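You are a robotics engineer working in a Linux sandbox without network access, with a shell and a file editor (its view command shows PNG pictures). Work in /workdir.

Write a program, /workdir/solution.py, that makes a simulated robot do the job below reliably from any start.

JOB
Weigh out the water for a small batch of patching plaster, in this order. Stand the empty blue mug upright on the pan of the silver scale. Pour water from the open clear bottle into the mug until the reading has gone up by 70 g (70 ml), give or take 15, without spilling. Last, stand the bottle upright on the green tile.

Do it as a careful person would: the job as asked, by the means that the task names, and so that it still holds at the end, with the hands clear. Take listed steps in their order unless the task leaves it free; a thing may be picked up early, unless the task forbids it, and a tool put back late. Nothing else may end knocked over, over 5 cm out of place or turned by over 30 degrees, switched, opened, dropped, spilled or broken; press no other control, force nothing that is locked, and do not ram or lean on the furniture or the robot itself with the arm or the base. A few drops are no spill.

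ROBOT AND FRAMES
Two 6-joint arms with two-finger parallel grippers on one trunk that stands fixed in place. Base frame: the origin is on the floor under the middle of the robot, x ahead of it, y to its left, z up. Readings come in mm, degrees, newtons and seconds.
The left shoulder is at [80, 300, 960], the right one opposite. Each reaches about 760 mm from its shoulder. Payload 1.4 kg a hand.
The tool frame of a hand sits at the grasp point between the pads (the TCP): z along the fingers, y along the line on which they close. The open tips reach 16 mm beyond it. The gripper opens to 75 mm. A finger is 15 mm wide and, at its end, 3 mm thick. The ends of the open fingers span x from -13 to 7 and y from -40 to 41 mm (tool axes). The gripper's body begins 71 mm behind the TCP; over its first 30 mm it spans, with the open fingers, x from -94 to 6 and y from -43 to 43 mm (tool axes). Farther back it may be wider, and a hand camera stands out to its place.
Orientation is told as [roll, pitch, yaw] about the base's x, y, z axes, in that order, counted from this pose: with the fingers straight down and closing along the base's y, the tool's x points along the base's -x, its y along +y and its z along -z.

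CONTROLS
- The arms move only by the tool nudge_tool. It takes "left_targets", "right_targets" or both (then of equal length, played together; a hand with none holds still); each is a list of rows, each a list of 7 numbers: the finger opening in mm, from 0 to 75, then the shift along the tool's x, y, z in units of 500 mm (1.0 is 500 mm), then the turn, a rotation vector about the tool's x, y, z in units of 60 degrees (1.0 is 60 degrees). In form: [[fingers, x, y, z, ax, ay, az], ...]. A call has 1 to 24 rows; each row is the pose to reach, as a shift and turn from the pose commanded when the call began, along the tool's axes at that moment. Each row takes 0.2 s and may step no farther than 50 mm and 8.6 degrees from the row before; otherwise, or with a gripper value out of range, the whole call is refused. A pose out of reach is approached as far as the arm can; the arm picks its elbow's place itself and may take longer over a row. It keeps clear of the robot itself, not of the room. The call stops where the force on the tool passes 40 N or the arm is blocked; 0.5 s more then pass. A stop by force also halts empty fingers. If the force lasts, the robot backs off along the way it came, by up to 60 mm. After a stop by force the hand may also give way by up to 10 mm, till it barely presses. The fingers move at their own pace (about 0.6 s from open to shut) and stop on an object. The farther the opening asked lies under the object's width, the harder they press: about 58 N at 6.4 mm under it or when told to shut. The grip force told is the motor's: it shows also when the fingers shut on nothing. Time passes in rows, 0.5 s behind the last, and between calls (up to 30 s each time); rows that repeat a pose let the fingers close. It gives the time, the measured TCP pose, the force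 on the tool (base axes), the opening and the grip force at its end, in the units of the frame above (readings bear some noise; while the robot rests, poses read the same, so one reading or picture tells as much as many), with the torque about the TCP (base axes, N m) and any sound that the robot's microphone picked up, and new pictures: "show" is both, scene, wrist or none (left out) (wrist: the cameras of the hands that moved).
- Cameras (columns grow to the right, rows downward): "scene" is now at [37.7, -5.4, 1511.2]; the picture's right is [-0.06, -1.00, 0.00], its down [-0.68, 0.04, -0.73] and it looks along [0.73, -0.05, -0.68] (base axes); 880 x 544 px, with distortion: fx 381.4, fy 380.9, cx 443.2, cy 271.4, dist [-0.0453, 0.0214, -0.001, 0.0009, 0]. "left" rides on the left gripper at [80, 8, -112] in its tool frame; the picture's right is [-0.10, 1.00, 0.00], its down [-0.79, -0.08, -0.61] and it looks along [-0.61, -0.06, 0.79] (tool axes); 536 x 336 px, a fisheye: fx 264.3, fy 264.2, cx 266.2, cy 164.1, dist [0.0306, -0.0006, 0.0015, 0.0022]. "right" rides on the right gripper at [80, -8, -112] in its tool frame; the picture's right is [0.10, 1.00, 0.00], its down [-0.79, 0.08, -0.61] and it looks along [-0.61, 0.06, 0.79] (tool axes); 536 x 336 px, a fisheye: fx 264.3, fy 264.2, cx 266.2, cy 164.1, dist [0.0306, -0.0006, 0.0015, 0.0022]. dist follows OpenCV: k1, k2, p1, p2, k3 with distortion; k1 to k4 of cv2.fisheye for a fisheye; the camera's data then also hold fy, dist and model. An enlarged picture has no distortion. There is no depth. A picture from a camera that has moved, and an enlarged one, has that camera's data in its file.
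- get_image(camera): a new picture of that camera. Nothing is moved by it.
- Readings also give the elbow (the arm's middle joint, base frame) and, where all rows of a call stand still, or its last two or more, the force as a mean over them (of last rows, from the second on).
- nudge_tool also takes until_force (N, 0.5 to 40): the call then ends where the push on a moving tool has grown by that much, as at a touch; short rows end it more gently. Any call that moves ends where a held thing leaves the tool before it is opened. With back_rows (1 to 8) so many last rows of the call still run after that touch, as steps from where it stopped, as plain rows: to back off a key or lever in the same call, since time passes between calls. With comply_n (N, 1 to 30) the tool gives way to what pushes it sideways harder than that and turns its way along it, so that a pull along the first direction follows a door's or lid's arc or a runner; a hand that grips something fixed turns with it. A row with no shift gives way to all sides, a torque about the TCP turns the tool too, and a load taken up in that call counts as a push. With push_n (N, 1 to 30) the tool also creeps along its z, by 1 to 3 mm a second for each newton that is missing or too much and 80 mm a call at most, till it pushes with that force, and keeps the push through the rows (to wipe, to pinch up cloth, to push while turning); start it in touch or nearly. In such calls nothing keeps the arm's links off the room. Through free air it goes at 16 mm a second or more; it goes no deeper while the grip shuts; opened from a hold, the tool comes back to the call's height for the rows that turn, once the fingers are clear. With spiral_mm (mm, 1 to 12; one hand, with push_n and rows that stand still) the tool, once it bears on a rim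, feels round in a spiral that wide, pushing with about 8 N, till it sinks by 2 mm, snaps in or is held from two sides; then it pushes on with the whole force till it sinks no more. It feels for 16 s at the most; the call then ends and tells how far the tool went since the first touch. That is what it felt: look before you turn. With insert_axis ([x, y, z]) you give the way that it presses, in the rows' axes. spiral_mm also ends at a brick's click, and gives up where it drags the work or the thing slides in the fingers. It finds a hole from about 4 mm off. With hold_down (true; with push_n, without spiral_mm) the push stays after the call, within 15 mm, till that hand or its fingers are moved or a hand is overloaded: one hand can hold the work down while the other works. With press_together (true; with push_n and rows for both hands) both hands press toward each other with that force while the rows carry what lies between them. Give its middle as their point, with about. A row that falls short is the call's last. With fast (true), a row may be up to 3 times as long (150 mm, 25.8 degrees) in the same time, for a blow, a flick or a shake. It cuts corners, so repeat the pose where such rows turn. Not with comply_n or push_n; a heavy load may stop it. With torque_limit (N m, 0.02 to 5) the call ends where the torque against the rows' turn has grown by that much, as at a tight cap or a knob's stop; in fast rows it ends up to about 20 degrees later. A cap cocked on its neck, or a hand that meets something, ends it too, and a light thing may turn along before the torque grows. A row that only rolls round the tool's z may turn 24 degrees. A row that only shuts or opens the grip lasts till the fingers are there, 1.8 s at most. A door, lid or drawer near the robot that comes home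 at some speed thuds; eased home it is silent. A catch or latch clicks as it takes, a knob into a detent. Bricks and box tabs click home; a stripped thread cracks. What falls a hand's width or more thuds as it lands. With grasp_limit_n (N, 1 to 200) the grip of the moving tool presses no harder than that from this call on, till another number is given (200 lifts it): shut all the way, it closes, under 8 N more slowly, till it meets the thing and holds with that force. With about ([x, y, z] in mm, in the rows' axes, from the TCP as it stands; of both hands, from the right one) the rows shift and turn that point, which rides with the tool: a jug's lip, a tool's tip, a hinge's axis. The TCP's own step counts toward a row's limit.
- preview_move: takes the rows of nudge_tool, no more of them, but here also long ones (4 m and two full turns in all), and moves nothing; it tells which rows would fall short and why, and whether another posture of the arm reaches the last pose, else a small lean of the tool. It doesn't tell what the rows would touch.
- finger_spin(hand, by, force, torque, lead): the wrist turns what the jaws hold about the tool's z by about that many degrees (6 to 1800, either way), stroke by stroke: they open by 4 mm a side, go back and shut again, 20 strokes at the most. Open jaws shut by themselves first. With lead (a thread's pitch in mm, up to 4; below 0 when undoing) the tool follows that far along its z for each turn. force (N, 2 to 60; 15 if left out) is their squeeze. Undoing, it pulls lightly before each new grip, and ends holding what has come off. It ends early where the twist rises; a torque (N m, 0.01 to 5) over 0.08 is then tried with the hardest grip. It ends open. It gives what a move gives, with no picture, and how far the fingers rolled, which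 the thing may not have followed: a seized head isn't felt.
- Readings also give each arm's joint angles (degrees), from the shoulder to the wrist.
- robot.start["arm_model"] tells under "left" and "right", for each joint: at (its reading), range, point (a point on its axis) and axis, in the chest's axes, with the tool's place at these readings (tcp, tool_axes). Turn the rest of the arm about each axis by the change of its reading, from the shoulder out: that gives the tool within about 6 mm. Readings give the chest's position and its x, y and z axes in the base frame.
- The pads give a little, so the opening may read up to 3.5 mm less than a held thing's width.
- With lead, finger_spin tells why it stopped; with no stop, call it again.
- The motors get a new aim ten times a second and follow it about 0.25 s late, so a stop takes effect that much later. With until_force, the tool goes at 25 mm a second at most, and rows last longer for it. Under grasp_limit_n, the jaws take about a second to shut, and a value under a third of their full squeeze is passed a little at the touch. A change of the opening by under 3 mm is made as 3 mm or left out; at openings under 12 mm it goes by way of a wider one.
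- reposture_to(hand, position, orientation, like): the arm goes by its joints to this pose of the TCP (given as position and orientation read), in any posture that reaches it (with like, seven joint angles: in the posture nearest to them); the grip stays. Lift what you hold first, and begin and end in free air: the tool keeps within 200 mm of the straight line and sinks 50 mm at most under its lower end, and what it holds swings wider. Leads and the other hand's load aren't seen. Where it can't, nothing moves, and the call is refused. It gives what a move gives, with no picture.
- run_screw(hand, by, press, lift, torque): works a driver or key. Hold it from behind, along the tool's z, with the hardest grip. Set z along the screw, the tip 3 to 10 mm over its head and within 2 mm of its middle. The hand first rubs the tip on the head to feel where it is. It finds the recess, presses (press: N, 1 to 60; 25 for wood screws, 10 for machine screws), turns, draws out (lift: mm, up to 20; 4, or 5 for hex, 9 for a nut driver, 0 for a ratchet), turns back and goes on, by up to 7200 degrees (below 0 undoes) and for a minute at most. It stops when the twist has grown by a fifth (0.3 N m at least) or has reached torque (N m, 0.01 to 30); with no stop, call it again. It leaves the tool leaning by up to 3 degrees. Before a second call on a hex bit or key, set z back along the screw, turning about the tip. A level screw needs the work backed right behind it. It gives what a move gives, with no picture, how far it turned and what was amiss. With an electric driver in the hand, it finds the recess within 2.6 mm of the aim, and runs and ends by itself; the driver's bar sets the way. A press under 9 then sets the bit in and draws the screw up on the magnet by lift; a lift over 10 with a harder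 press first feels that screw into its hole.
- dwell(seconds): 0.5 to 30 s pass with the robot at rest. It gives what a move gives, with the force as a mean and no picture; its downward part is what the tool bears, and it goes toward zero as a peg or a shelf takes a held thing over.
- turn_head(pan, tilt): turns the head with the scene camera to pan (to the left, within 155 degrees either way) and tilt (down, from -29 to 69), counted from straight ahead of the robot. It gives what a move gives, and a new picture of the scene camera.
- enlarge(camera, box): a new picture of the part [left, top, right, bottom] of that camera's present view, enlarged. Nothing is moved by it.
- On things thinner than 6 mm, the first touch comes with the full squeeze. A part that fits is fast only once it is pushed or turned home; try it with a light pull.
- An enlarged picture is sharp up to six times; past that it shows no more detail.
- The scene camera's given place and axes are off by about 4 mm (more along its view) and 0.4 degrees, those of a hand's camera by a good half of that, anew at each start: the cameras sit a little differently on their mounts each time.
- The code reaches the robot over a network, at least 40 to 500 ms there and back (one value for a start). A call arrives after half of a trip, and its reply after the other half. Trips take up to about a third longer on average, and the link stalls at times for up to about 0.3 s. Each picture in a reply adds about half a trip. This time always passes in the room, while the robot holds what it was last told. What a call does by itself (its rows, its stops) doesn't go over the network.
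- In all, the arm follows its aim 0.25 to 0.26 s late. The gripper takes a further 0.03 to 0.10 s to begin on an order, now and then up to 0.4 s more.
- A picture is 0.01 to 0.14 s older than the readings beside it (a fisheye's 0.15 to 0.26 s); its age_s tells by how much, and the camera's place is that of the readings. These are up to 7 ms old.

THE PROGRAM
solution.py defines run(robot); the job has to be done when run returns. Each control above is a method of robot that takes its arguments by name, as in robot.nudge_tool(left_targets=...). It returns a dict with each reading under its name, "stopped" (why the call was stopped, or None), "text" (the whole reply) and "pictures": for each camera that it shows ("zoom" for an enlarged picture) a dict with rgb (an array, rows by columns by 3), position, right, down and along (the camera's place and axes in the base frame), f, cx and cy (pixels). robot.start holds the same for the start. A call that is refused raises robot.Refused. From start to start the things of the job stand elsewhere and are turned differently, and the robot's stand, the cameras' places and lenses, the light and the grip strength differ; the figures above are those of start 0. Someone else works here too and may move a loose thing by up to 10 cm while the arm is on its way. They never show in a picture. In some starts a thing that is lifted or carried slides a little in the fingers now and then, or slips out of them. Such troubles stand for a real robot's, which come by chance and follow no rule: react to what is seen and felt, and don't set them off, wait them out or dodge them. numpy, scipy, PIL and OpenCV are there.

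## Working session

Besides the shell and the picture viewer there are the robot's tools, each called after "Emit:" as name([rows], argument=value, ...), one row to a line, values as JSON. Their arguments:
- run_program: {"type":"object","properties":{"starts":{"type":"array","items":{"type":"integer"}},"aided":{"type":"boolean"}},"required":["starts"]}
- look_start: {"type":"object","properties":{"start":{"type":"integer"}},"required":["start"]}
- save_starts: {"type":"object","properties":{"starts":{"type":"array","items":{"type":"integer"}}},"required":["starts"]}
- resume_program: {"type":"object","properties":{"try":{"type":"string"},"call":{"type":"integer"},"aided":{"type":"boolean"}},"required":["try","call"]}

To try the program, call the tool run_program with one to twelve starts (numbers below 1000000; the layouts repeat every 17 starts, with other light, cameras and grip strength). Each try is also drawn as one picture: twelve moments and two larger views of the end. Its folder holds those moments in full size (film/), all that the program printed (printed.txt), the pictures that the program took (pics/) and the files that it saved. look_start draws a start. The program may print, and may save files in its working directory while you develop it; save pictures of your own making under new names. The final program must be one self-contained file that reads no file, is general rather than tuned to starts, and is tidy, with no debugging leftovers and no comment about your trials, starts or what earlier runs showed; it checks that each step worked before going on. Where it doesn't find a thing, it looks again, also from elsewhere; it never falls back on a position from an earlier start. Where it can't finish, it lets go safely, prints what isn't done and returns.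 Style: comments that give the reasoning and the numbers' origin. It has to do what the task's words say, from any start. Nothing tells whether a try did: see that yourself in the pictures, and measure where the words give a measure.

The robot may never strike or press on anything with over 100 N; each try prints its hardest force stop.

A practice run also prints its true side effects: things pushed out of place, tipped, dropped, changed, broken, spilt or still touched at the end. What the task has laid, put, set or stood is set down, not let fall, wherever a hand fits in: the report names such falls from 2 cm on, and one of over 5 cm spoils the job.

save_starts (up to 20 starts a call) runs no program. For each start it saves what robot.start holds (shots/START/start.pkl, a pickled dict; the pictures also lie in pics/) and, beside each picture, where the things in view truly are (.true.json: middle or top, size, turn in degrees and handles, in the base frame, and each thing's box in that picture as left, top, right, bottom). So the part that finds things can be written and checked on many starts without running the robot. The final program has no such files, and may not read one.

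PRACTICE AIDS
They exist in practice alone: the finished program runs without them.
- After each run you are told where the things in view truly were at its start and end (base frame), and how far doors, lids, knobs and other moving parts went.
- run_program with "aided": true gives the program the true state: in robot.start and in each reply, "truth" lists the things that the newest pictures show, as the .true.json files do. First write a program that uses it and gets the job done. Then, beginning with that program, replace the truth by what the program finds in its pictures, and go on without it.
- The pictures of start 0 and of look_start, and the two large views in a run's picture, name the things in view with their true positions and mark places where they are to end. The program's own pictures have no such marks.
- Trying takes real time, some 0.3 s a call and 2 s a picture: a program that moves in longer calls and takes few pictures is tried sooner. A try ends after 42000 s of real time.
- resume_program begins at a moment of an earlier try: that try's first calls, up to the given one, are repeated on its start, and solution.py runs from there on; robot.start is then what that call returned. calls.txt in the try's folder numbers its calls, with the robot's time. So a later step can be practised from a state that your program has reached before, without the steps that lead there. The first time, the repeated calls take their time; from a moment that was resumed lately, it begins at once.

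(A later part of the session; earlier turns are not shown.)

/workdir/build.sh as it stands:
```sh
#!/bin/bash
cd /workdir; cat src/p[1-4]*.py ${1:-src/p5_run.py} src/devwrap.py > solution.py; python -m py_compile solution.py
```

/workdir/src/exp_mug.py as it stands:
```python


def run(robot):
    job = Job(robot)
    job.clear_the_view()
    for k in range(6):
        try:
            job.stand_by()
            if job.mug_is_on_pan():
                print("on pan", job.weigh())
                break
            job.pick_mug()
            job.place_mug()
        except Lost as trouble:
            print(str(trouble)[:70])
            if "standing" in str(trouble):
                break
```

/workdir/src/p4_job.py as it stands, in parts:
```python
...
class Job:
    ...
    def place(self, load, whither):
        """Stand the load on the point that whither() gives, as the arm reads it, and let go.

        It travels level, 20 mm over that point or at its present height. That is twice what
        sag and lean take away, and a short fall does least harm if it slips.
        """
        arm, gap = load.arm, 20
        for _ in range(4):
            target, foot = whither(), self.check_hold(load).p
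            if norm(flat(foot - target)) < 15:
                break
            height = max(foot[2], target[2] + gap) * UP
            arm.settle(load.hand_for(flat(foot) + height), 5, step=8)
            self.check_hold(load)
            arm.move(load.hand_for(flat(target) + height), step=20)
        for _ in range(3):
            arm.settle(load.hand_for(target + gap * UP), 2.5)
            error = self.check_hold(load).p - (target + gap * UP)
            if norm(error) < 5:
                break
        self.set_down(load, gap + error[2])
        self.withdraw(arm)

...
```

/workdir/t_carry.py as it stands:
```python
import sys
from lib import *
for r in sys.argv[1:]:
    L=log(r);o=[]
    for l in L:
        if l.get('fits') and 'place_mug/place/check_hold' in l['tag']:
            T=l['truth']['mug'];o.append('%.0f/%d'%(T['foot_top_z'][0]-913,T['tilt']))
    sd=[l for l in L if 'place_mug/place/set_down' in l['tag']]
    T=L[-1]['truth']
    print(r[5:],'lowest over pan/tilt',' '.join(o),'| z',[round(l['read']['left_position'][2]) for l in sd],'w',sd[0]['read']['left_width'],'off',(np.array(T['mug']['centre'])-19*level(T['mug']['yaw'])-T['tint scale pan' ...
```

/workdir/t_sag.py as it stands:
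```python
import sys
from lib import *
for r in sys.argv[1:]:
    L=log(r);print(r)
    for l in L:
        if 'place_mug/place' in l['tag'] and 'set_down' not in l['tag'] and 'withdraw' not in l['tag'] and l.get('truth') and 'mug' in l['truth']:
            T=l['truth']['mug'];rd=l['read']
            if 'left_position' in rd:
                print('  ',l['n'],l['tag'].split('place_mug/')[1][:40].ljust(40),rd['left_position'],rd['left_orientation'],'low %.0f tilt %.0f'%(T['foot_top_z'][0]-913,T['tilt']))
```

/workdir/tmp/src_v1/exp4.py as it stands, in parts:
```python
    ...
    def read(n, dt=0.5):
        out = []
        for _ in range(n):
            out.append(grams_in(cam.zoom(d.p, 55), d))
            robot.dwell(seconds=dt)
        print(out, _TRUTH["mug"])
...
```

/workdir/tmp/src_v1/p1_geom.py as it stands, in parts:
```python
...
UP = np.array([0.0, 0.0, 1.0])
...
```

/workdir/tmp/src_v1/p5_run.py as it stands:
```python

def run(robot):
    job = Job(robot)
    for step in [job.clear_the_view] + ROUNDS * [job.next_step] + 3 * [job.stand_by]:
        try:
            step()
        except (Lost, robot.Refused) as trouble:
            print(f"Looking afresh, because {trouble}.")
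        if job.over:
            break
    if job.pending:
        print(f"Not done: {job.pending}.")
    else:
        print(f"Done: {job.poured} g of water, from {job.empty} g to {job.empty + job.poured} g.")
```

```bash
cd /workdir && python - <<'EOF'
p='src/p4_job.py';s=open(p).read()
s=s.replace("""        It travels level, 20 mm over that point or at its present height. That is twice what
        sag and lean take away, and a short fall does least harm if it slips.
""","""        It travels level, 32 mm over that point or at its present height: sag and lean take up
        to 20 mm of that away as the arm stretches, and a short fall does least harm if it slips.
""")
s=s.replace("height = max(foot[2], target[2] + gap) * UP","height = max(foot[2], target[2] + 32) * UP")
open(p,'w').write(s)
EOF
./build.sh src/exp_mug.py
```

```text
(no output)
```

Emit:
run_program(starts=[300,301,157,204,206,304,205,308], aided=true)

```text
start 300: the program ran to its end; ended at 57 s after 49 calls; force stops 0; side effects: none; picture: runs/022_start300/film.png
truly, at the start (base frame, mm): mug middle [577.0, 213.0, 942.0], turned -21.0 degrees; tint scale pan top [667.0, 50.0, 913.0], turned -90.0 degrees; water bottle middle [718.0, -226.0, 991.0], turned 132.0 degrees; wall tile middle [513.0, -147.0, 899.0], turned 90.0 degrees; water bottle cap middle [629.0, -250.0, 901.0], turned -90.0 degrees; small mixing paddle middle [626.0, -400.0, 908.0], turned -90.0 degrees; tint scale tare button middle [563.0, -5.0, 914.0], slid to -0.0 (shut 0.0, open 2.0); tint scale middle [649.0, 50.0, 904.0], turned -90.0 degrees; right worktop cabinet top drawer middle [744.0, -520.0, 774.0], slid to 0.0 (shut 0.0, open 439.0); middle worktop cabinet drawer middle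 [744.0, 85.0, 774.0], slid to 0.0 (shut 0.0, open 439.0); proud black screw middle [820.0, -260.0, 948.0], slid to 0.0 (shut 0.0, open 21.0)
truly, at the end (base frame, mm): mug middle [677.0, 38.0, 960.0], turned -29.0 degrees; tint scale pan top [667.0, 50.0, 913.0], turned -90.0 degrees; water bottle middle [718.0, -226.0, 991.0], turned 132.0 degrees; wall tile middle [513.0, -147.0, 899.0], turned 90.0 degrees; small mixing paddle middle [626.0, -400.0, 908.0], turned -90.0 degrees
truly, parts that move: tint scale tare button slides from 0 (shut) to 2 (open) mm: -0 at the start, -0 to -0 on the way, -0 at the end; right worktop cabinet top drawer slides from 0 (shut) to 439 (open) mm: 0 at the start, 0 to 0 on the way, 0 at the end; middle worktop cabinet drawer slides from 0 (shut) to 439 (open) mm: 0 at the start, 0 to 0 on the way, 0 at the end; proud black screw slides from 0 (shut) to 21 (open) mm: 0 at the start, 0 to 0 on the way, 0 at the end; proud brass screw slides from 0 (shut) to 21 (open) mm: 0 at the start, 0 to 0 on the way, 0 at the end
on pan 300

start 301: the program ran to its end; ended at 130 s after 103 calls; force stops 0; side effects: none; picture: runs/022_start301/film.png
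truly, at the start (base frame, mm): mug middle [491.0, 394.0, 942.0], turned 137.0 degrees; tint scale pan top [538.0, 102.0, 913.0], turned -90.0 degrees; water bottle middle [563.0, -40.0, 991.0], turned 162.0 degrees; wall tile middle [432.0, -169.0, 899.0], turned -90.0 degrees; small mixing paddle middle [497.0, -348.0, 908.0], turned -90.0 degrees; water bottle cap middle [500.0, -198.0, 901.0], turned -90.0 degrees; tint scale tare button middle [434.0, 47.0, 914.0], slid to -0.0 (shut 0.0, open 2.0); left worktop cabinet top drawer middle [643.0, 700.0, 773.0], slid to 0.0 (shut 0.0, open 439.0); right worktop cabinet top drawer middle [644.0, -520.0, 774.0], slid to 0.0 (shut 0.0, open 439.0); proud brass screw middle [720.0, -330.0, 948.0], slid to 0.0 (shut 0.0, open 21.0); proud black screw middle [720.0, -260.0, 948.0], slid to 0.0 (shut 0.0, open 21.0)
truly, at the end (base frame, mm): mug middle [543.0, 120.0, 960.0], turned 110.0 degrees; tint scale pan top [538.0, 102.0, 913.0], turned -90.0 degrees; water bottle middle [563.0, -40.0, 991.0], turned 162.0 degrees; wall tile middle [432.0, -169.0, 899.0], turned -90.0 degrees; small mixing paddle middle [497.0, -348.0, 908.0], turned -90.0 degrees; water bottle cap middle [500.0, -198.0, 901.0], turned -90.0 degrees
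truly, parts that move: tint scale tare button slides from 0 (shut) to 2 (open) mm: -0 at the start, -0 to -0 on the way, -0 at the end; left worktop cabinet top drawer slides from 0 (shut) to 439 (open) mm: 0 at the start, 0 to 0 on the way, 0 at the end; right worktop cabinet top drawer slides from 0 (shut) to 439 (open) mm: 0 at the start, 0 to 0 on the way, 0 at the end; proud brass screw slides from 0 (shut) to 21 (open) mm: 0 at the start, 0 to 0 on the way, 0 at the end; proud black screw slides from 0 (shut) to 21 (open) mm: 0 at the start, 0 to 0 on the way, 0 at the end; middle worktop cabinet drawer slides from 0 (shut) to 439 (open) mm: 0 at the start, 0 to 0 on the way, 0 at the end; moisture meter switch slides from 0 (shut) to 14 (open) mm: 0 at the start, 0 to 0 on the way, 0 at the end
the left arm stopped: stopped in row 4 (left hand): the held thing lef
the left arm stopped: stopped in row 1 (left hand): the held thing lef
on pan 300

start 157: the program ran to its end; ended at 93 s after 73 calls; force stops 0; side effects: none; picture: runs/022_start157/film.png
truly, at the start (base frame, mm): mug middle [556.0, 229.0, 942.0], turned 87.0 degrees; tint scale pan top [638.0, 14.0, 913.0], turned -90.0 degrees; water bottle middle [699.0, -151.0, 991.0], turned 20.0 degrees; wall tile middle [520.0, -176.0, 899.0], turned -90.0 degrees; water bottle cap middle [600.0, -286.0, 901.0], turned -90.0 degrees; small mixing paddle middle [597.0, -436.0, 908.0], turned -90.0 degrees; tint scale tare button middle [534.0, -41.0, 914.0], slid to -0.0 (shut 0.0, open 2.0); tint scale middle [620.0, 14.0, 904.0], turned -90.0 degrees; right worktop cabinet top drawer middle [744.0, -520.0, 774.0], slid to 0.0 (shut 0.0, open 439.0); middle worktop cabinet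 drawer middle [744.0, 85.0, 774.0], slid to 0.0 (shut 0.0, open 439.0); proud brass screw middle [820.0, -330.0, 948.0], slid to 0.0 (shut 0.0, open 21.0)
truly, at the end (base frame, mm): mug middle [635.0, 22.0, 960.0], turned 57.0 degrees; tint scale pan top [638.0, 14.0, 913.0], turned -90.0 degrees; water bottle middle [699.0, -151.0, 991.0], turned 20.0 degrees; wall tile middle [520.0, -176.0, 899.0], turned -90.0 degrees; small mixing paddle middle [597.0, -436.0, 908.0], turned -90.0 degrees
truly, parts that move: tint scale tare button slides from 0 (shut) to 2 (open) mm: -0 at the start, -0 to -0 on the way, -0 at the end; right worktop cabinet top drawer slides from 0 (shut) to 439 (open) mm: 0 at the start, 0 to 0 on the way, 0 at the end; middle worktop cabinet drawer slides from 0 (shut) to 439 (open) mm: 0 at the start, 0 to 0 on the way, 0 at the end; proud brass screw slides from 0 (shut) to 21 (open) mm: 0 at the start, 0 to 0 on the way, 0 at the end; proud black screw slides from 0 (shut) to 21 (open) mm: 0 at the start, 0 to 0 on the way, 0 at the end; moisture meter switch slides from 0 (shut) to 14 (open) mm: 0 at the start, 0 to 0 on the way, 0 at the end
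the left arm stopped: stopped in row 6 (left hand): the held thing lef
on pan 300

start 204: the program ran to its end; ended at 61 s after 48 calls; force stops 0; side effects: none; picture: runs/022_start204/film.png
truly, at the start (base frame, mm): mug middle [505.0, 241.0, 942.0], turned -175.0 degrees; tint scale pan top [584.0, 50.0, 913.0], turned -90.0 degrees; water bottle middle [569.0, -119.0, 991.0], turned 155.0 degrees; wall tile middle [429.0, -209.0, 899.0], turned -12.0 degrees; water bottle cap middle [546.0, -250.0, 901.0], turned -90.0 degrees; small mixing paddle middle [543.0, -400.0, 908.0], turned -90.0 degrees; tint scale tare button middle [480.0, -5.0, 914.0], slid to -0.0 (shut 0.0, open 2.0); tint scale middle [566.0, 50.0, 904.0], turned -90.0 degrees; right worktop cabinet top drawer middle [644.0, -520.0, 774.0], slid to 0.0 (shut 0.0, open 439.0); proud brass screw middle [720.0, -330.0, 948.0], slid to 0.0 (shut 0.0, open 21.0); proud black screw middle [720.0, -260.0, 948.0], slid to 0.0 (shut 0.0, open 21.0); middle worktop cabinet drawer middle [644.0, 85.0, 774.0], slid to 0.0 (shut 0.0, open 439.0); filled drywall patch middle [750.0, 320.0, 901.0], turned -86.0 degrees
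truly, at the end (base frame, mm): mug middle [572.0, 50.0, 960.0], turned 167.0 degrees; tint scale pan top [584.0, 50.0, 913.0], turned -90.0 degrees; water bottle middle [569.0, -119.0, 991.0], turned 155.0 degrees; wall tile middle [429.0, -209.0, 899.0], turned -12.0 degrees; small mixing paddle middle [543.0, -400.0, 908.0], turned -90.0 degrees; water bottle cap middle [546.0, -250.0, 901.0], turned -90.0 degrees
truly, parts that move: tint scale tare button slides from 0 (shut) to 2 (open) mm: -0 at the start, -0 to -0 on the way, -0 at the end; right worktop cabinet top drawer slides from 0 (shut) to 439 (open) mm: 0 at the start, 0 to 0 on the way, 0 at the end; proud brass screw slides from 0 (shut) to 21 (open) mm: 0 at the start, 0 to 0 on the way, 0 at the end; proud black screw slides from 0 (shut) to 21 (open) mm: 0 at the start, 0 to 0 on the way, 0 at the end; middle worktop cabinet drawer slides from 0 (shut) to 439 (open) mm: 0 at the start, 0 to 0 on the way, 0 at the end
on pan 300

start 206: the program ran to its end; ended at 104 s after 67 calls; force stops 0; side effects: none; picture: runs/022_start206/film.png
truly, at the start (base frame, mm): mug middle [533.0, 178.0, 942.0], turned 24.0 degrees; tint scale pan top [638.0, -85.0, 913.0], turned -90.0 degrees; water bottle middle [688.0, -240.0, 991.0], turned 3.0 degrees; wall tile middle [579.0, -264.0, 899.0], turned -83.0 degrees; tint scale tare button middle [534.0, -140.0, 914.0], slid to -0.0 (shut 0.0, open 2.0); tint scale middle [620.0, -85.0, 904.0], turned -90.0 degrees; small mixing paddle middle [597.0, -535.0, 908.0], turned -90.0 degrees; middle worktop cabinet drawer middle [744.0, -115.0, 774.0], slid to 0.0 (shut 0.0, open 439.0); left worktop cabinet top drawer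 middle [743.0, 500.0, 773.0], slid to 0.0 (shut 0.0, open 439.0)
truly, at the end (base frame, mm): mug middle [643.0, -84.0, 960.0], turned 6.0 degrees; tint scale pan top [638.0, -85.0, 913.0], turned -90.0 degrees; water bottle middle [688.0, -240.0, 991.0], turned 3.0 degrees; wall tile middle [579.0, -264.0, 899.0], turned -83.0 degrees; small mixing paddle middle [597.0, -535.0, 908.0], turned -90.0 degrees; water bottle cap middle [600.0, -385.0, 901.0], turned -90.0 degrees
truly, parts that move: tint scale tare button slides from 0 (shut) to 2 (open) mm: -0 at the start, -0 to -0 on the way, -0 at the end; middle worktop cabinet drawer slides from 0 (shut) to 439 (open) mm: 0 at the start, 0 to 0 on the way, 0 at the end; left worktop cabinet top drawer slides from 0 (shut) to 439 (open) mm: 0 at the start, 0 to 0 on the way, 0 at the end; proud black screw slides from 0 (shut) to 21 (open) mm: 0 at the start, 0 to 0 on the way, 0 at the end; moisture meter switch slides from 0 (shut) to 14 (open) mm: 0 at the start, 0 to 0 on the way, 0 at the end
the mug isn't where it was seen
on pan 283

start 304: the program ran to its end; ended at 105 s after 62 calls; force stops 0; side effects: none; picture: runs/022_start304/film.png
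truly, at the start (base frame, mm): mug middle [543.0, 261.0, 942.0], turned 58.0 degrees; tint scale pan top [667.0, 50.0, 913.0], turned -90.0 degrees; water bottle middle [711.0, -116.0, 991.0], turned -90.0 degrees; wall tile middle [551.0, -195.0, 899.0], turned 87.0 degrees; water bottle cap middle [629.0, -250.0, 901.0], turned -90.0 degrees; small mixing paddle middle [626.0, -400.0, 908.0], turned -90.0 degrees; tint scale tare button middle [563.0, -5.0, 914.0], slid to -0.0 (shut 0.0, open 2.0); tint scale middle [649.0, 50.0, 904.0], turned -90.0 degrees; right worktop cabinet top drawer middle [744.0, -520.0, 774.0], slid to 0.0 (shut 0.0, open 439.0); proud brass screw middle [820.0, -330.0, 948.0], slid to 0.0 (shut 0.0, open 21.0)
truly, at the end (base frame, mm): mug middle [665.0, 63.0, 960.0], turned 44.0 degrees; tint scale pan top [667.0, 50.0, 913.0], turned -90.0 degrees; water bottle middle [711.0, -116.0, 991.0], turned -90.0 degrees; wall tile middle [551.0, -195.0, 899.0], turned 87.0 degrees; small mixing paddle middle [626.0, -400.0, 908.0], turned -90.0 degrees
truly, parts that move: tint scale tare button slides from 0 (shut) to 2 (open) mm: -0 at the start, -0 to -0 on the way, -0 at the end; right worktop cabinet top drawer slides from 0 (shut) to 439 (open) mm: 0 at the start, 0 to 0 on the way, 0 at the end; proud brass screw slides from 0 (shut) to 21 (open) mm: 0 at the start, 0 to 0 on the way, 0 at the end; middle worktop cabinet drawer slides from 0 (shut) to 439 (open) mm: 0 at the start, 0 to 0 on the way, 0 at the end
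the mug isn't where it was seen
on pan 300

start 205: the program ran to its end; ended at 73 s after 61 calls; force stops 0; side effects: none; picture: runs/022_start205/film.png
truly, at the start (base frame, mm): mug middle [540.0, 207.0, 942.0], turned 155.0 degrees; tint scale pan top [638.0, 0.0, 913.0], turned -90.0 degrees; water bottle middle [675.0, -290.0, 991.0], turned 28.0 degrees; wall tile middle [499.0, -287.0, 899.0], turned -98.0 degrees; water bottle cap middle [600.0, -300.0, 901.0], turned -90.0 degrees; small mixing paddle middle [597.0, -450.0, 908.0], turned -90.0 degrees; tint scale tare button middle [534.0, -55.0, 914.0], slid to -0.0 (shut 0.0, open 2.0); tint scale middle [620.0, 0.0, 904.0], turned -90.0 degrees; proud black screw middle [820.0, -360.0, 948.0], slid to 0.0 (shut 0.0, open 21.0); proud brass screw middle [820.0, -430.0, 948.0], slid to 0.0 (shut 0.0, open 21.0)
truly, at the end (base frame, mm): mug middle [619.0, 9.0, 960.0], turned 158.0 degrees; tint scale pan top [638.0, 0.0, 913.0], turned -90.0 degrees; water bottle middle [675.0, -290.0, 991.0], turned 28.0 degrees; wall tile middle [499.0, -287.0, 899.0], turned -98.0 degrees; small mixing paddle middle [597.0, -450.0, 908.0], turned -90.0 degrees
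truly, parts that move: tint scale tare button slides from 0 (shut) to 2 (open) mm: -0 at the start, -0 to -0 on the way, -0 at the end; proud black screw slides from 0 (shut) to 21 (open) mm: 0 at the start, 0 to 0 on the way, 0 at the end; proud brass screw slides from 0 (shut) to 21 (open) mm: 0 at the start, 0 to 0 on the way, 0 at the end; middle worktop cabinet drawer slides from 0 (shut) to 439 (open) mm: 0 at the start, 0 to 0 on the way, 0 at the end; left worktop cabinet top drawer slides from 0 (shut) to 439 (open) mm: 0 at the start, 0 to 0 on the way, 0 at the end; moisture meter switch slides from 0 (shut) to 14 (open) mm: 0 at the start, 0 to 0 on the way, 0 at the end
on pan 300

start 308: the program ran to its end; ended at 65 s after 51 calls; force stops 0; side effects: none; picture: runs/022_start308/film.png
truly, at the start (base frame, mm): mug middle [533.0, 178.0, 942.0], turned 24.0 degrees; tint scale pan top [638.0, -85.0, 913.0], turned -90.0 degrees; water bottle middle [688.0, -240.0, 991.0], turned 3.0 degrees; wall tile middle [579.0, -264.0, 899.0], turned -83.0 degrees; tint scale tare button middle [534.0, -140.0, 914.0], slid to -0.0 (shut 0.0, open 2.0); water bottle cap middle [600.0, -385.0, 901.0], turned -90.0 degrees; tint scale middle [620.0, -85.0, 904.0], turned -90.0 degrees; small mixing paddle middle [597.0, -535.0, 908.0], turned -90.0 degrees; middle worktop cabinet drawer middle [744.0, -115.0, 774.0], slid to 0.0 (shut 0.0, open 439.0); left worktop cabinet top drawer middle [743.0, 500.0, 773.0], slid to 0.0 (shut 0.0, open 439.0)
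truly, at the end (base frame, mm): mug middle [645.0, -89.0, 960.0], turned -1.0 degrees; tint scale pan top [638.0, -85.0, 913.0], turned -90.0 degrees; water bottle middle [688.0, -240.0, 991.0], turned 3.0 degrees; wall tile middle [579.0, -264.0, 899.0], turned -83.0 degrees; small mixing paddle middle [597.0, -535.0, 908.0], turned -90.0 degrees; water bottle cap middle [600.0, -385.0, 901.0], turned -90.0 degrees
truly, parts that move: tint scale tare button slides from 0 (shut) to 2 (open) mm: -0 at the start, -0 to -0 on the way, -0 at the end; middle worktop cabinet drawer slides from 0 (shut) to 439 (open) mm: 0 at the start, 0 to 0 on the way, 0 at the end; left worktop cabinet top drawer slides from 0 (shut) to 439 (open) mm: 0 at the start, 0 to 0 on the way, 0 at the end; moisture meter switch slides from 0 (shut) to 14 (open) mm: 0 at the start, 0 to 0 on the way, 0 at the end; proud black screw slides from 0 (shut) to 21 (open) mm: 0 at the start, 0 to 0 on the way, 0 at the end
on pan 300
```

```bash
cd /workdir && python t_carry.py runs/022_*; python t_grip.py | grep "^022\|^021"; python t_sag.py runs/022_start301 runs/022_start157
```

```text
022_start157 lowest over pan/tilt -10/4 -11/7 25/1 19/8 11/7 | z [999, 991, 990, 991, 990, 993] w 7.4 off [-13.3  -7.9]
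022_start204 lowest over pan/tilt -3/2 30/0 23/1 10/1 | z [993, 990, 990, 989, 989, 989] w 8.8 off [ 6.5 -4.3]
022_start205 lowest over pan/tilt -8/2 24/1 9/6 7/5 | z [994, 990, 986, 986, 986, 986, 986, 986, 985, 985] w 12.0 off [-1.4  1.9]
022_start206 lowest over pan/tilt -10/3 29/0 12/5 6/5 | z [1014, 1009, 1006, 1006, 1006, 1006, 1006, 1006, 1006, 1006] w 9.4 off [-13.9  -1. ]
022_start300 lowest over pan/tilt -2/1 29/1 23/7 10/6 | z [996, 989, 987, 987, 987, 986, 986] w 10.5 off [-6.6 -2.8]
022_start301 lowest over pan/tilt -4/2 -8/8 -1/4 22/4 30/1 10/4 | z [1024, 1020, 1013, 1013, 1013, 1013, 1013] w 6.1 off [11.5  0.1]
022_start304 lowest over pan/tilt 0/3 31/0 15/8 10/6 | z [1016, 1013, 1009, 1009, 1010, 1009, 1008, 1010] w 8.4 off [-15.7  -0.2]
022_start308 lowest over pan/tilt -14/3 28/1 26/6 9/5 | z [1008, 1007, 1007, 1007, 1008, 1007, 1007, 1006] w 8.8 off [-12.   -3.7]
021:157 dip 35 w 9.3 F50 tcp [  1. -35.  83.] hdl 107 (1,-2|3) (1,-2|3) (1,-2|3) 
021:204 dip 40 w 9.2 F58 tcp [-2. 36. 83.] hdl -167 (-0,-2|2) (-0,-2|3) (1,-14|2) 
021:205 dip 35 w 11.6 F56 tcp [-3. 35. 82.] hdl 174 (-1,-7|2) (-1,-7|2) (-1,-7|2) 
021:206 dip 27 w 9.8 F60 tcp [-1. 37. 90.] hdl 40 (0,-6|6) (0,-6|5) (0,-7|5) 
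021:300 dip 34 w 10.5 F53 tcp [-3. 36. 82.] hdl -11 (-0,-1|3) (-0,-1|2) (0,-4|2) 
021:301 dip 40 w 8.7 F52 tcp [ -0. -36.  81.] hdl 133 (-0,-4|3) (0,-4|3) (0,-4|3) 
021:304 dip 35 w 10.6 F59 tcp [ -1. -36.  81.] hdl 66 (-0,-1|5) (-0,-2|5) (-1,-12|3) 
021:308 dip 27 w 9.0 F60 tcp [ 2. 35. 88.] hdl 29 (-1,-1|3) (-1,-1|3) (-1,-2|3) 
022:157 dip 35 w 9.9 F50 tcp [  0. -35.  82.] hdl 108 (1,-4|4) (1,-4|4)  STOP
022:157 dip 35 w 10.9 F50 tcp [  1. -36.  82.] hdl 113 (0,-3|4) (-0,-7|3) (0,-7|3) 
022:204 dip 40 w 9.0 F58 tcp [-1. 35. 84.] hdl -168 (-0,-1|1) (-0,-1|2) (0,-2|3) 
022:205 dip 35 w 12.4 F55 tcp [-2. 35. 80.] hdl 168 (-0,-2|3) (-0,-2|3) (-0,-3|3) 
022:206 dip 27 w 10.8 F60 tcp [ -1. -36.  87.] hdl 53 (1,-3|2) (1,-2|2) (1,-2|1) 
022:300 dip 34 w 10.9 F53 tcp [-3. 35. 81.] hdl -12 (-0,-1|3) (-0,-1|2) (-0,-1|2) 
022:301 dip 40 w 8.1 F52 tcp [  0. -37.  82.] hdl 131 (-0,-2|3) (0,-2|3)  STOP
022:301 dip 40 w 8.7 F52 tcp [ -1. -37.  83.] hdl 139 (-1,-7|3) (-1,-7|2)  STOP
022:301 dip 40 w 7.8 F52 tcp [ -1. -37.  86.] hdl 145 (1,-2|3) (1,-6|3) (1,-6|2) 
022:304 dip 35 w 9.9 F59 tcp [ -4. -35.  81.] hdl 72 (0,-2|7) (0,-2|7) (1,-6|7) 
022:308 dip 27 w 9.6 F60 tcp [ 1. 38. 87.] hdl 30 (-1,-2|5) (-1,-2|5) (-1,-2|6) 
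runs/022_start301
   22 place/settle/move                        [529.1, 345.6, 1048.7] [-2.3, -55.0, 11.4] low -18 tilt 1
   52 place/settle/move                        [544.7, 310.6, 1052.6] [-3.9, -48.0, 9.1] low -18 tilt 8
   53 place/settle/move                        [544.8, 309.6, 1052.9] [-4.0, -48.0, 9.1] low -18 tilt 0
   82 place/settle/move                        [557.3, 275.4, 1044.3] [-0.2, -51.3, -0.1] low 27 tilt 6
   83 place/settle/move                        [559.3, 272.8, 1036.3] [0.3, -49.8, -0.9] low 22 tilt 4
   85 place/move                               [523.2, 73.0, 1039.0] [2.3, -45.6, -26.3] low 30 tilt 1
   88 place/settle/move                        [522.9, 70.5, 1026.7] [1.0, -45.4, -25.2] low 17 tilt 1
runs/022_start157
   24 place/settle/move                        [568.4, 173.0, 1039.8] [-3.0, -51.3, -10.0] low -37 tilt 21
   50 place/settle/move                        [578.6, 117.7, 1026.7] [-4.2, -44.6, -13.0] low 39 tilt 1
   51 place/settle/move                        [577.6, 116.8, 1024.5] [-4.5, -44.2, -13.2] low 36 tilt 0
   52 place/settle/move                        [575.2, 118.9, 1014.2] [-4.1, -43.1, -13.5] low 25 tilt 1
   54 place/move                               [605.6, -2.4, 1011.7] [-3.2, -51.9, -24.3] low 19 tilt 8
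   57 place/settle/move                        [606.2, -10.7, 1003.4] [-3.2, -51.4, -25.0] low 11 tilt 7
   58 place/settle/move                        [606.3, -11.4, 1004.6] [-3.4, -51.7, -24.9] low 12 tilt 7
```

```bash
cd /workdir && cat summ.py; cat runs/022_start206/dev.txt | tail -30; cat src/devwrap.py
```

```text
import sys,re
from lib import *
def true_mug(T): return np.array(T['mug']['centre'])-19*level(T['mug']['yaw'])
def summ(run):
    L=log(run);T=L[-1]['truth'];txt=open(run+'/dev.txt').read()
    print('==',run,'t',L[-1]['t'],'calls',len(L),[l[6:] for l in txt.split('\n') if l.startswith('PRINT')])
    print('  stops',[l[:150] for l in txt.split('\n') if l.startswith('  !!')][:6])
    g=[(l['n'],l['grams'],l['truth'].get('water bottle',{}).get('tilt'),l['t']) for l in L if 'grams' in l and 'watch' in l['tag']]
    if g:
        e=g[0][1];k=[i for i,x in enumerate(g) if x[1]!=e]
        if k: print('  pour',' '.join('%s@%s'%(None if x[1] is None else x[1]-e,x[2]) for x in g[max(k[0]-1,0):]),'dt %.1f'%(g[-1][3]-g[-2][3]))
    lips=[]
    for l in L:
        if 'watch' in l['tag'] and l['truth'] and l['truth']['water bottle']['tilt']>86:
            m=true_mug(l['truth']);b=l['truth']['water bottle'];c=turn(-UP*azimuth_of(m-[0,-300,0]))@(np.array(b['centre'])-m);t=np.radians(b['tilt'])
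            lips.append(c+[0,96*np.sin(t)+13*np.cos(t),96*np.cos(t)-13*np.sin(t)-47.5])
    if lips: print('  lip',np.mean(lips,0),'range',np.ptp(lips,axis=0))
    print('  weigh',[l['grams'] for l in L if 'grams' in l and 'weigh' in l['tag']])
    if T:
        t=T['wall tile'];o=turn(-UP*t['yaw'])@(np.array(T['water bottle']['centre'])-t['centre'])
        print('  mug-pan',(true_mug(T)-T['tint scale pan']['top'])[:2],'bottle-tile',o)
if __name__=='__main__':
    for r in sys.argv[1:]: summ(r)
40 t 65.8 place_mug/place/settle/move l 1 [ 555.8   46.6 1028.8] F [ 4.5 -1.4  0.1] w 9.6 60.0 q [86. 12. 95. -0.]
    41 place/check_hold/zoom Mug [570.8  80.6 941.2] axis [ 0.4 -1.2] tilt 1.3 q 0.96 err [10.2  0.9 -1.4] truetilt 0
42 t 69.4 place_mug/place/move l 11 [ 607.4 -106.1 1018. ] F [-7.6  5.9 -4.9] w 9.4 60.3 q [39. 22. 95. -1.]
    43 place/pan/keep_track/inspect/zoom Display [530.4 -85.1 911.1] axis [0.5 0.1] tilt 0.5 q 1.00 err [-3.6 -0.1 -1.9] truetilt 0
    43 place/pan/keep_track/inspect/zoom Display [530.5 -85.2 911. ] axis [0.2 0. ] tilt 0.2 q 1.00 err [-3.5 -0.2 -2. ] truetilt 0
    44 place/check_hold/zoom Mug [634.9 -79.  931.8] axis [-4.4  1.1] tilt 4.6 q 0.94 err [10.5 -0.8  1.2] truetilt 5
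45 t 71.5 place_mug/place/settle/move l 1 [ 606.5 -109.  1012. ] F [10.9 -7.6  1. ] w 9.4 59.9 q [41. 20. 94. -1.]
46 t 72.6 place_mug/place/settle/move l 1 [ 606.1 -110.9 1005.9] F [ 14.  -10.8   0.3] w 9.4 60.0 q [43. 18. 94. -1.]
47 t 73.6 place_mug/place/settle/move l 1 [ 605.2 -109.2 1005.5] F [-1.7  2.7 -5.9] w 9.4 59.8 q [42. 19. 94. -1.]
48 t 74.7 place_mug/place/settle/move l 1 [ 606.8 -109.5 1013.2] F [-7.7  5.8 -7.5] w 9.4 59.4 q [42. 19. 94. -1.]
    49 place/check_hold/zoom Mug [634.4 -83.8 926.9] axis [-4.  2.] tilt 4.5 q 0.99 err [11.3  0.1  2.3] truetilt 5
50 t 76.5 place_mug/place/set_down l 2 [ 606.9 -110.  1013.6] F [ 8.3 -5.4 -0.7] w 9.4 59.9 q [42. 18. 94. -1.]
51 t 77.7 place_mug/place/set_down l 2 [ 606.7 -109.3 1009. ] F [ 8.5 -6.1 -1.2] w 9.4 60.2 q [43. 18. 94. -1.]
52 t 79.0 place_mug/place/set_down l 2 [ 606.9 -109.8 1006.2] F [ 8.5 -6.9 -0.1] w 9.4 59.6 q [44. 16. 94. -1.]
53 t 80.2 place_mug/place/set_down l 2 [ 606.9 -110.2 1006.5] F [ 11.9 -10.4   0.4] w 9.4 59.7 q [46. 15. 94. -1.]
54 t 81.4 place_mug/place/set_down l 2 [ 607.2 -110.2 1006.4] F [ 8.2 -5.9 -0.1] w 9.4 60.4 q [47. 14. 94. -1.]
55 t 82.7 place_mug/place/set_down l 2 [ 607.7 -110.3 1006.3] F [ 6.5 -5.3  0.3] w 9.4 59.8 q [48. 13. 94. -1.]
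56 t 83.9 place_mug/place/set_down l 2 [ 608.  -110.5 1006.3] F [ 5.8 -5.6 -0.5] w 9.4 59.7 q [49. 11. 94. -1.]
57 t 85.1 place_mug/place/set_down l 2 [ 608.7 -111.4 1006.4] F [ 6.3 -5.   1.3] w 9.4 59.7 q [50. 10. 94. -1.]
58 t 86.8 place_mug/place/set_down/bear l 4 [ 606.  -109.3 1005.6] F [ 4.5 -3.1 -1.1] w 9.4 59.5 q [50. 12. 94. -1.]
59 t 89.3 place_mug/place/set_down/fingers l 5 [ 606.3 -109.8 1005.8] F [-1.4  0.5 -0.2] w 40.3 0.0 q [50. 11. 94. -1.]
60 t 91.3 place_mug/place/withdraw/move l 6 [ 601.6 -105.3 1067.9] F [-0.4  0.3 -0.5] w 40.3 0.0 q [32. 27. 94. -1.]
61 t 97.0 place_mug/place/withdraw/move l 24 [ 333.4  376.  1109.1] F [1.  0.8 0.9] w 40.3 0.0 q [116.  41. 104.  10.]
62 t 99.5 place_mug/place/withdraw/move l 8 [ 270.5  510.4 1114.1] F [ 0.3 -2.2 -3.8] w 40.3 0.1 q [110.  44.  91.   0.]
    63 find/inspect/zoom Display [530.3 -85.1 911.3] axis [0.6 0.1] tilt 0.6 q 1.00 err [-3.7 -0.1 -1.7] truetilt 0
    63 find/inspect/zoom Display [530.4 -85.2 911.2] axis [0.2 0. ] tilt 0.2 q 1.00 err [-3.6 -0.2 -1.8] truetilt 0
    64 find/inspect/zoom Mug [623.9 -86.7 910.2] axis [0.5 0.2] tilt 0.6 q 0.92 err [ 0.2 -0.5 -2.3] truetilt 0
    65 GRAMS 283 tilt 0
    67 GRAMS 283 tilt 0
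PRINT on pan 283
# ---- dev only
import pickle, traceback
np.set_printoptions(precision=1, suppress=True, linewidth=200)
_LOG = []; _TRUTH = {}; _OUT = open('dev.txt', 'w')
def say(*a): print(*a, file=_OUT, flush=True)
class Spy:
    def __init__(s, robot):
        s.robot = robot; s.start = robot.start; s.Refused = robot.Refused; s.t = 0
        for t in robot.start.get('truth', []): _TRUTH[t['name']] = t
        if len(robot.start.get('pictures') or {}) < 3:
            s.start = dict(robot.start, pictures={c: robot.get_image(camera=c)['pictures'][c] for c in ('scene', 'left', 'right')})
    def __getattr__(s, name):
        def f(**k):
            r = getattr(s.robot, name)(**k)
            for t in r.get('truth', []): _TRUTH[t['name']] = t
            who = '/'.join(x.name for x in traceback.extract_stack()[:-1] if x.filename.endswith('solution.py') and x.name not in ('call', 'run', '<module>', 'command', 'follow'))
            s.t = r.get('time_s', s.t)
            _LOG.append(dict(n=len(_LOG) + 1, name=name, tag=who, t=s.t, read={a: b for a, b in r.items() if a != 'pictures'}, truth=dict(_TRUTH),
                 pics={c: {a: (b if a != 'rgb' else cv2.imencode('.png', b)[1]) for a, b in p.items()} for c, p in (r.get('pictures') or {}).items()}))
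            if name == 'nudge_tool':
                h = 'left' if 'left_targets' in k else 'right'
                say(len(_LOG), 't', s.t, who, h[0], len(k[h + '_targets']), np.array(r[h + '_position']), 'F', np.array(r[h + '_contact_force']), 'w', r[h + '_width'], r[h + '_grip_force'], 'q', np.round(r[h + '_joint angles'])[3:])
            odd = [l for l in r['text'].split('\n') if 'reach' in l or 'sound' in l or 'heard' in l]
            if r.get('stopped') or odd: say('  !!', len(_LOG), r.get('stopped'), odd)
            return r
        return f
def true_pose(thing):
    t = _TRUTH.get({'Mug': 'mug', 'Bottle': 'water bottle', 'DentedBottle': 'water bottle', 'Tile': 'wall tile', 'Display': 'tint scale pan'}[thing.__name__])
    if not t: return None
    if thing is Mug: return np.array(t['centre']) - 19 * level(t['yaw']), 47.5, t['tilt']
    if issubclass(thing, Bottle): return np.array(t['centre']), 96, t['tilt']
    if thing is Tile: return np.array(t['centre']), -4, 0
    return np.array(t['top']) - [104, 0, 0], 0, 0
_locate, _refine, _depth = locate, refine, [0]
def _note(picture, thing, fit):
    tp = true_pose(thing)
    _LOG[-1].setdefault('fits', []).append((thing.__name__, fit[0].p, fit[0].R, fit[1]))
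    say('   ', len(_LOG), _LOG[-1]['tag'].split('/', 1)[-1], thing.__name__, fit[0].p, 'axis', fit[0].axis[:2] * 57.3, 'tilt %.1f q %.2f' % (fit[0].tilt, fit[1]), *(('err', fit[0](tp[1] * UP) - tp[0], 'truetilt', tp[2]) if tp else ()))
def locate(picture, thing, *a, **k):
    _depth[0] += 1
    try: fit = _locate(picture, thing, *a, **k)
    finally: _depth[0] -= 1
    _note(picture, thing, fit); return fit
def refine(picture, thing, *a, **k):
    fit = _refine(picture, thing, *a, **k)
    if not _depth[0]: _note(picture, thing, fit)
    return fit
_grams_in = grams_in
def grams_in(picture, display):
    g = _grams_in(picture, display); _LOG[-1]['grams'] = g
    say('   ', len(_LOG), 'GRAMS', g, 'tilt', _TRUTH.get('water bottle', {}).get('tilt'))
    return g
import builtins
def print(*a, **k):
    builtins.print(*a, **k)
    if 'file' not in k: builtins.print('PRINT', *a, file=_OUT, flush=True)
_run = run
def run(robot):
    try: _run(Spy(robot))
    finally: pickle.dump(_LOG, open('log.pkl', 'wb'))
```

```bash
cd /workdir && sed -n 18,45p runs/022_start157/dev.txt | cut -c1-220; grep -n "!!" -B4 -A4 runs/022_start301/dev.txt | cut -c1-220
```

```text
18 t 27.5 pick_mug/lift/fingers l 5 [551.6 179.4 966. ] F [-3.4  1.2  0.7] w 9.9 50.2 q [99. 12. 90.  4.]
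19 t 28.9 pick_mug/lift/bear l 4 [557.  176.6 968.1] F [-7.2  2.2 -2.3] w 9.3 49.7 q [99. 10. 90.  5.]
20 t 30.4 pick_mug/lift/move l 4 [556.5 176.5 982.3] F [-2.9  0.7 -5.4] w 8.3 50.1 q [95. 16. 90.  5.]
    21 lift/insist_on_hold/check_hold/zoom Mug [559.4 202.2 897. ] axis [1.4 5. ] tilt 5.2 q 0.90 err [  2.2   0.4 -10.7] truetilt 4
    22 place/pan/keep_track/inspect/zoom Display [535.    9.1 914.8] axis [-0.   0.1] tilt 0.1 q 1.00 err [ 1.  -4.9  1.8] truetilt 0
    22 place/pan/keep_track/inspect/zoom Display [535.    9.1 914.8] axis [-0.  0.] tilt 0.0 q 1.00 err [ 1.  -4.9  1.8] truetilt 0
    22 place/pan/keep_track/inspect/zoom Display [495.3  -1.2 913.9] axis [0. 0.] tilt 0.0 q 0.00 err [-38.7 -15.2   0.9] truetilt 0
    23 place/check_hold/zoom Mug [559.4 202.1 897.1] axis [1.4 5.1] tilt 5.3 q 0.93 err [  2.2   0.4 -10.6] truetilt 4
24 t 33.1 place_mug/place/settle/move l 6 [ 568.4  173.  1039.8] F [-2.1  0.9 -1.9] w 0.0 36.6 q [80. 29. 90.  2.]
  !! 24 stopped in row 6 (left hand): the held thing left the tool; the commanded pose is now the measured one []
PRINT the left arm stopped: stopped in row 6 (left hand): the held thing lef
25 t 35.2 stand_by/fingers l 5 [ 568.2  173.7 1039.6] F [-0.2  0.4  0.3] w 40.0 0.1 q [80. 29. 90.  2.]
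26 t 37.1 stand_by/withdraw/move l 6 [ 567.3  174.3 1091.6] F [-5.3  1.9 -3.8] w 40.0 0.0 q [66. 41. 90.  2.]
27 t 41.9 stand_by/withdraw/move l 21 [ 272.2  509.5 1114.9] F [ 0.3 -0.7 -0.6] w 40.0 0.1 q [109.  45.  91.   0.]
    28 find/inspect/zoom Display [535.2   9.2 914.5] axis [-0.   0.1] tilt 0.1 q 1.00 err [ 1.2 -4.8  1.5] truetilt 0
    28 find/inspect/zoom Display [535.2   9.2 914.6] axis [-0.  0.] tilt 0.0 q 1.00 err [ 1.2 -4.8  1.6] truetilt 0
    28 find/inspect/zoom Display [494.1  -0.9 914.8] axis [0. 0.] tilt 0.0 q 0.00 err [-39.9 -14.9   1.8] truetilt 0
    29 find/inspect/zoom Mug [639.2   8.6 914.6] axis [0. 0.] tilt 0.0 q 0.00 err [  68.5 -146.4   20.1] truetilt 0
    31 find/spot/<genexpr>/inspect/zoom Mug [574.3 152.2 895.4] axis [0.3 0.1] tilt 0.3 q 0.83 err [ 3.8 -2.7  0.9] truetilt 0
32 t 49.1 pick_mug/move l 20 [ 464.6  187.  1024.6] F [ 3.  -1.6  2.8] w 54.1 0.1 q [114.  16.  89.  -0.]
    33 look/zoom Mug [567.2 153.7 875.6] axis [4.5 2.1] tilt 4.9 q 0.89 err [  0.2   0.4 -19.1] truetilt 0
34 t 52.0 pick_mug/approach/settle/move l 9 [ 539.4  131.  1002.6] F [-4.3  0.7 -1.5] w 54.1 0.0 q [93. 19. 91.  4.]
    35 approach/look/zoom Mug [566.1 153.8 880.6] axis [4.7 1.9] tilt 5.0 q 0.95 err [ -0.7   0.4 -14. ] truetilt 0
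36 t 53.9 pick_mug/approach/settle/move l 4 [560.4 121.9 964.8] F [-5.4  2.6 -1. ] w 54.1 0.1 q [92. 14. 91.  5.]
    37 approach/look/zoom Mug [568.5 154.9 882.1] axis [4.9 1.7] tilt 5.2 q 0.95 err [  1.8   1.3 -12.6] truetilt 0
38 t 55.2 pick_mug/approach/settle/move l 1 [563.6 120.8 964.3] F [-4.4  2.7 -1.1] w 54.1 0.1 q [91. 14. 91.  5.]
39 t 56.0 pick_mug/approach/settle/move l 1 [564.  120.9 966.7] F [-6.   1.8 -1.7] w 54.1 0.1 q [90. 14. 90.  5.]
    40 approach/look/zoom Mug [568.3 156.  882.3] axis [4.9 1.8] tilt 5.3 q 0.96 err [  1.7   2.4 -12.4] truetilt 0
19-    20 place/pan/keep_track/inspect/zoom Display [435.6 107.2 909.1] axis [ 0.  -0.1] tilt 0.1 q 1.00 err [ 1.6  5.2 -3.9] truetilt 0
20-    20 place/pan/keep_track/inspect/zoom Display [435.5 107.2 909.3] axis [ 0.  -0.1] tilt 0.1 q 1.00 err [ 1.5  5.2 -3.7] truetilt 0
21-    21 place/check_hold/zoom Mug [514.8 376.9 920.6] axis [-4.3  1.4] tilt 4.5 q 0.85 err [-0.6 -0.   8.9] truetilt 2
22-22 t 31.5 place_mug/place/settle/move l 5 [ 529.1  345.6 1048.7] F [-1.2 -0.3 -2.5] w 0.0 38.8 q [98. 21. 93.  4.]
23:  !! 22 stopped in row 4 (left hand): the held thing left the tool; the commanded pose is now the measured one []
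24-PRINT the left arm stopped: stopped in row 4 (left hand): the held thing lef
25-23 t 33.4 stand_by/fingers l 5 [ 529.1  345.2 1048.7] F [-0.5 -0.1 -1. ] w 40.0 0.0 q [98. 21. 93.  4.]
26-24 t 35.2 stand_by/withdraw/move l 6 [ 527.6  345.4 1099.9] F [-8.2 -0.5 -5.7] w 40.0 0.1 q [86. 32. 93.  4.]
27-25 t 39.1 stand_by/withdraw/move l 16 [ 273.1  513.  1118.8] F [-1.4 -3.8 -6. ] w 40.0 0.0 q [108.  44.  90.   0.]
--
53-    50 place/pan/keep_track/inspect/zoom Display [434.9 107.  910. ] axis [-0. -0.] tilt 0.0 q 0.99 err [ 0.9  5.  -3. ] truetilt 0
54-    51 place/check_hold/zoom Mug [540.4 344.9 924.3] axis [-9.3  0. ] tilt 9.3 q 0.85 err [-0.4  1.6 10.2] truetilt 8
55-52 t 66.6 place_mug/place/settle/move l 5 [ 544.7  310.6 1052.6] F [-3.6 -1.1 -2.9] w 0.0 1.8 q [83. 35. 92.  5.]
56-53 t 67.6 place_mug/place/settle/move l 4 [ 544.8  309.6 1052.9] F [ 0.5 -0.6  1.6] w 0.0 40.0 q [83. 35. 92.  6.]
57:  !! 53 stopped in row 1 (left hand): the held thing left the tool; the commanded pose is now the measured one []
58-PRINT the left arm stopped: stopped in row 1 (left hand): the held thing lef
59-54 t 69.5 stand_by/fingers l 5 [ 545.5  310.5 1053.3] F [2.5 0.1 1.6] w 40.0 0.0 q [83. 35. 92.  5.]
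60-55 t 71.4 stand_by/withdraw/move l 6 [ 545.  310. 1105.] F [-8.8 -0.4 -7.2] w 40.0 0.0 q [68. 46. 92.  5.]
61-56 t 75.5 stand_by/withdraw/move l 17 [ 272.6  512.4 1117. ] F [1.2 2.  4.2] w 40.0 0.1 q [108.  45.  91.   0.]
```

View /workdir/runs/022_start157/film.png

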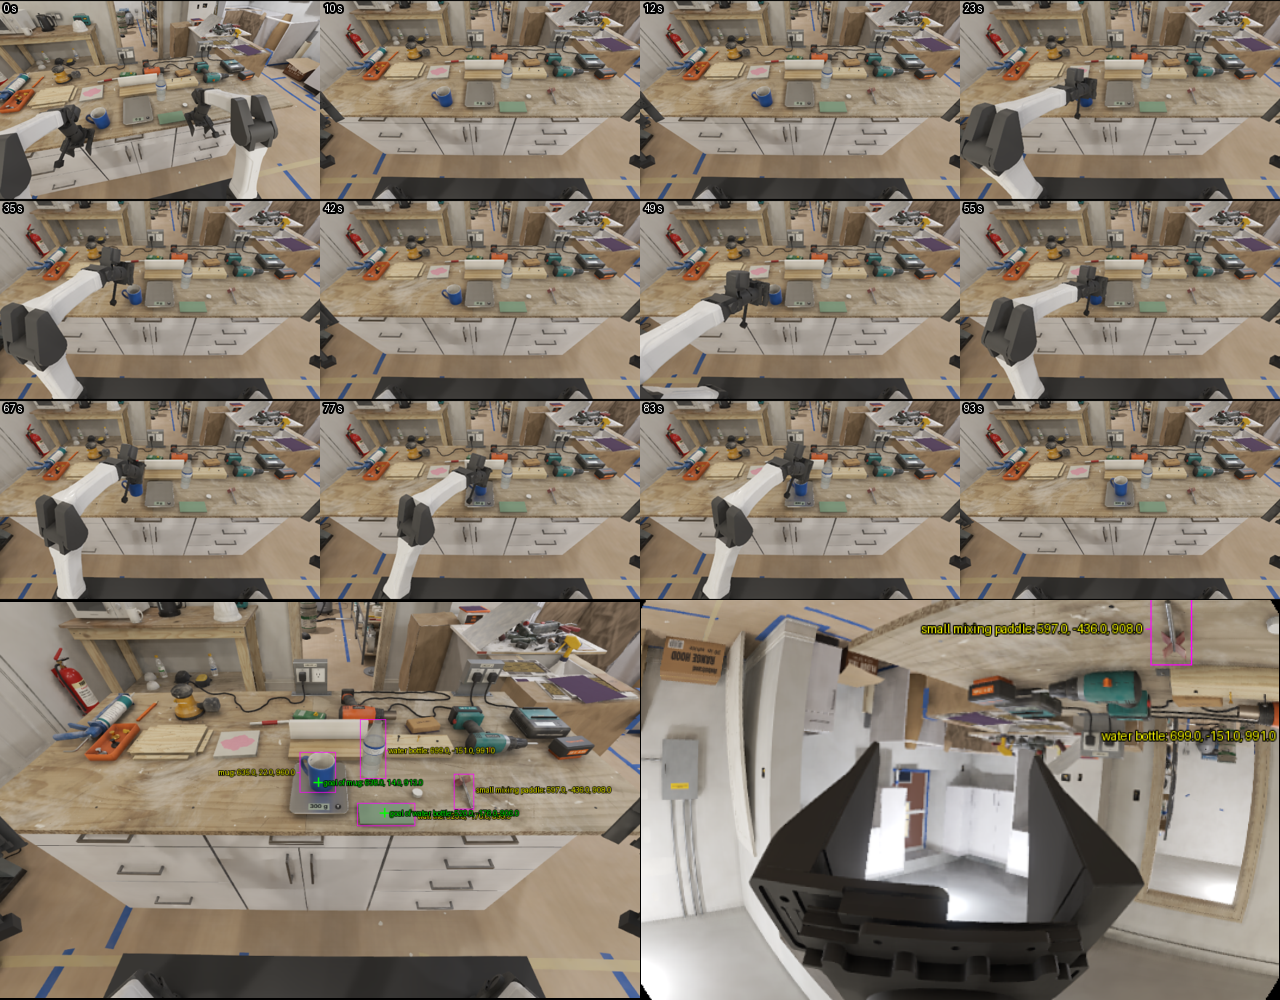

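```bash
cd /workdir && ./build.sh && wc -l src/p[1-5]*.py
```

```text
  118 src/p1_geom.py
  371 src/p2_vision.py
  175 src/p3_robot.py
  501 src/p4_job.py
   14 src/p5_run.py
 1179 total
```

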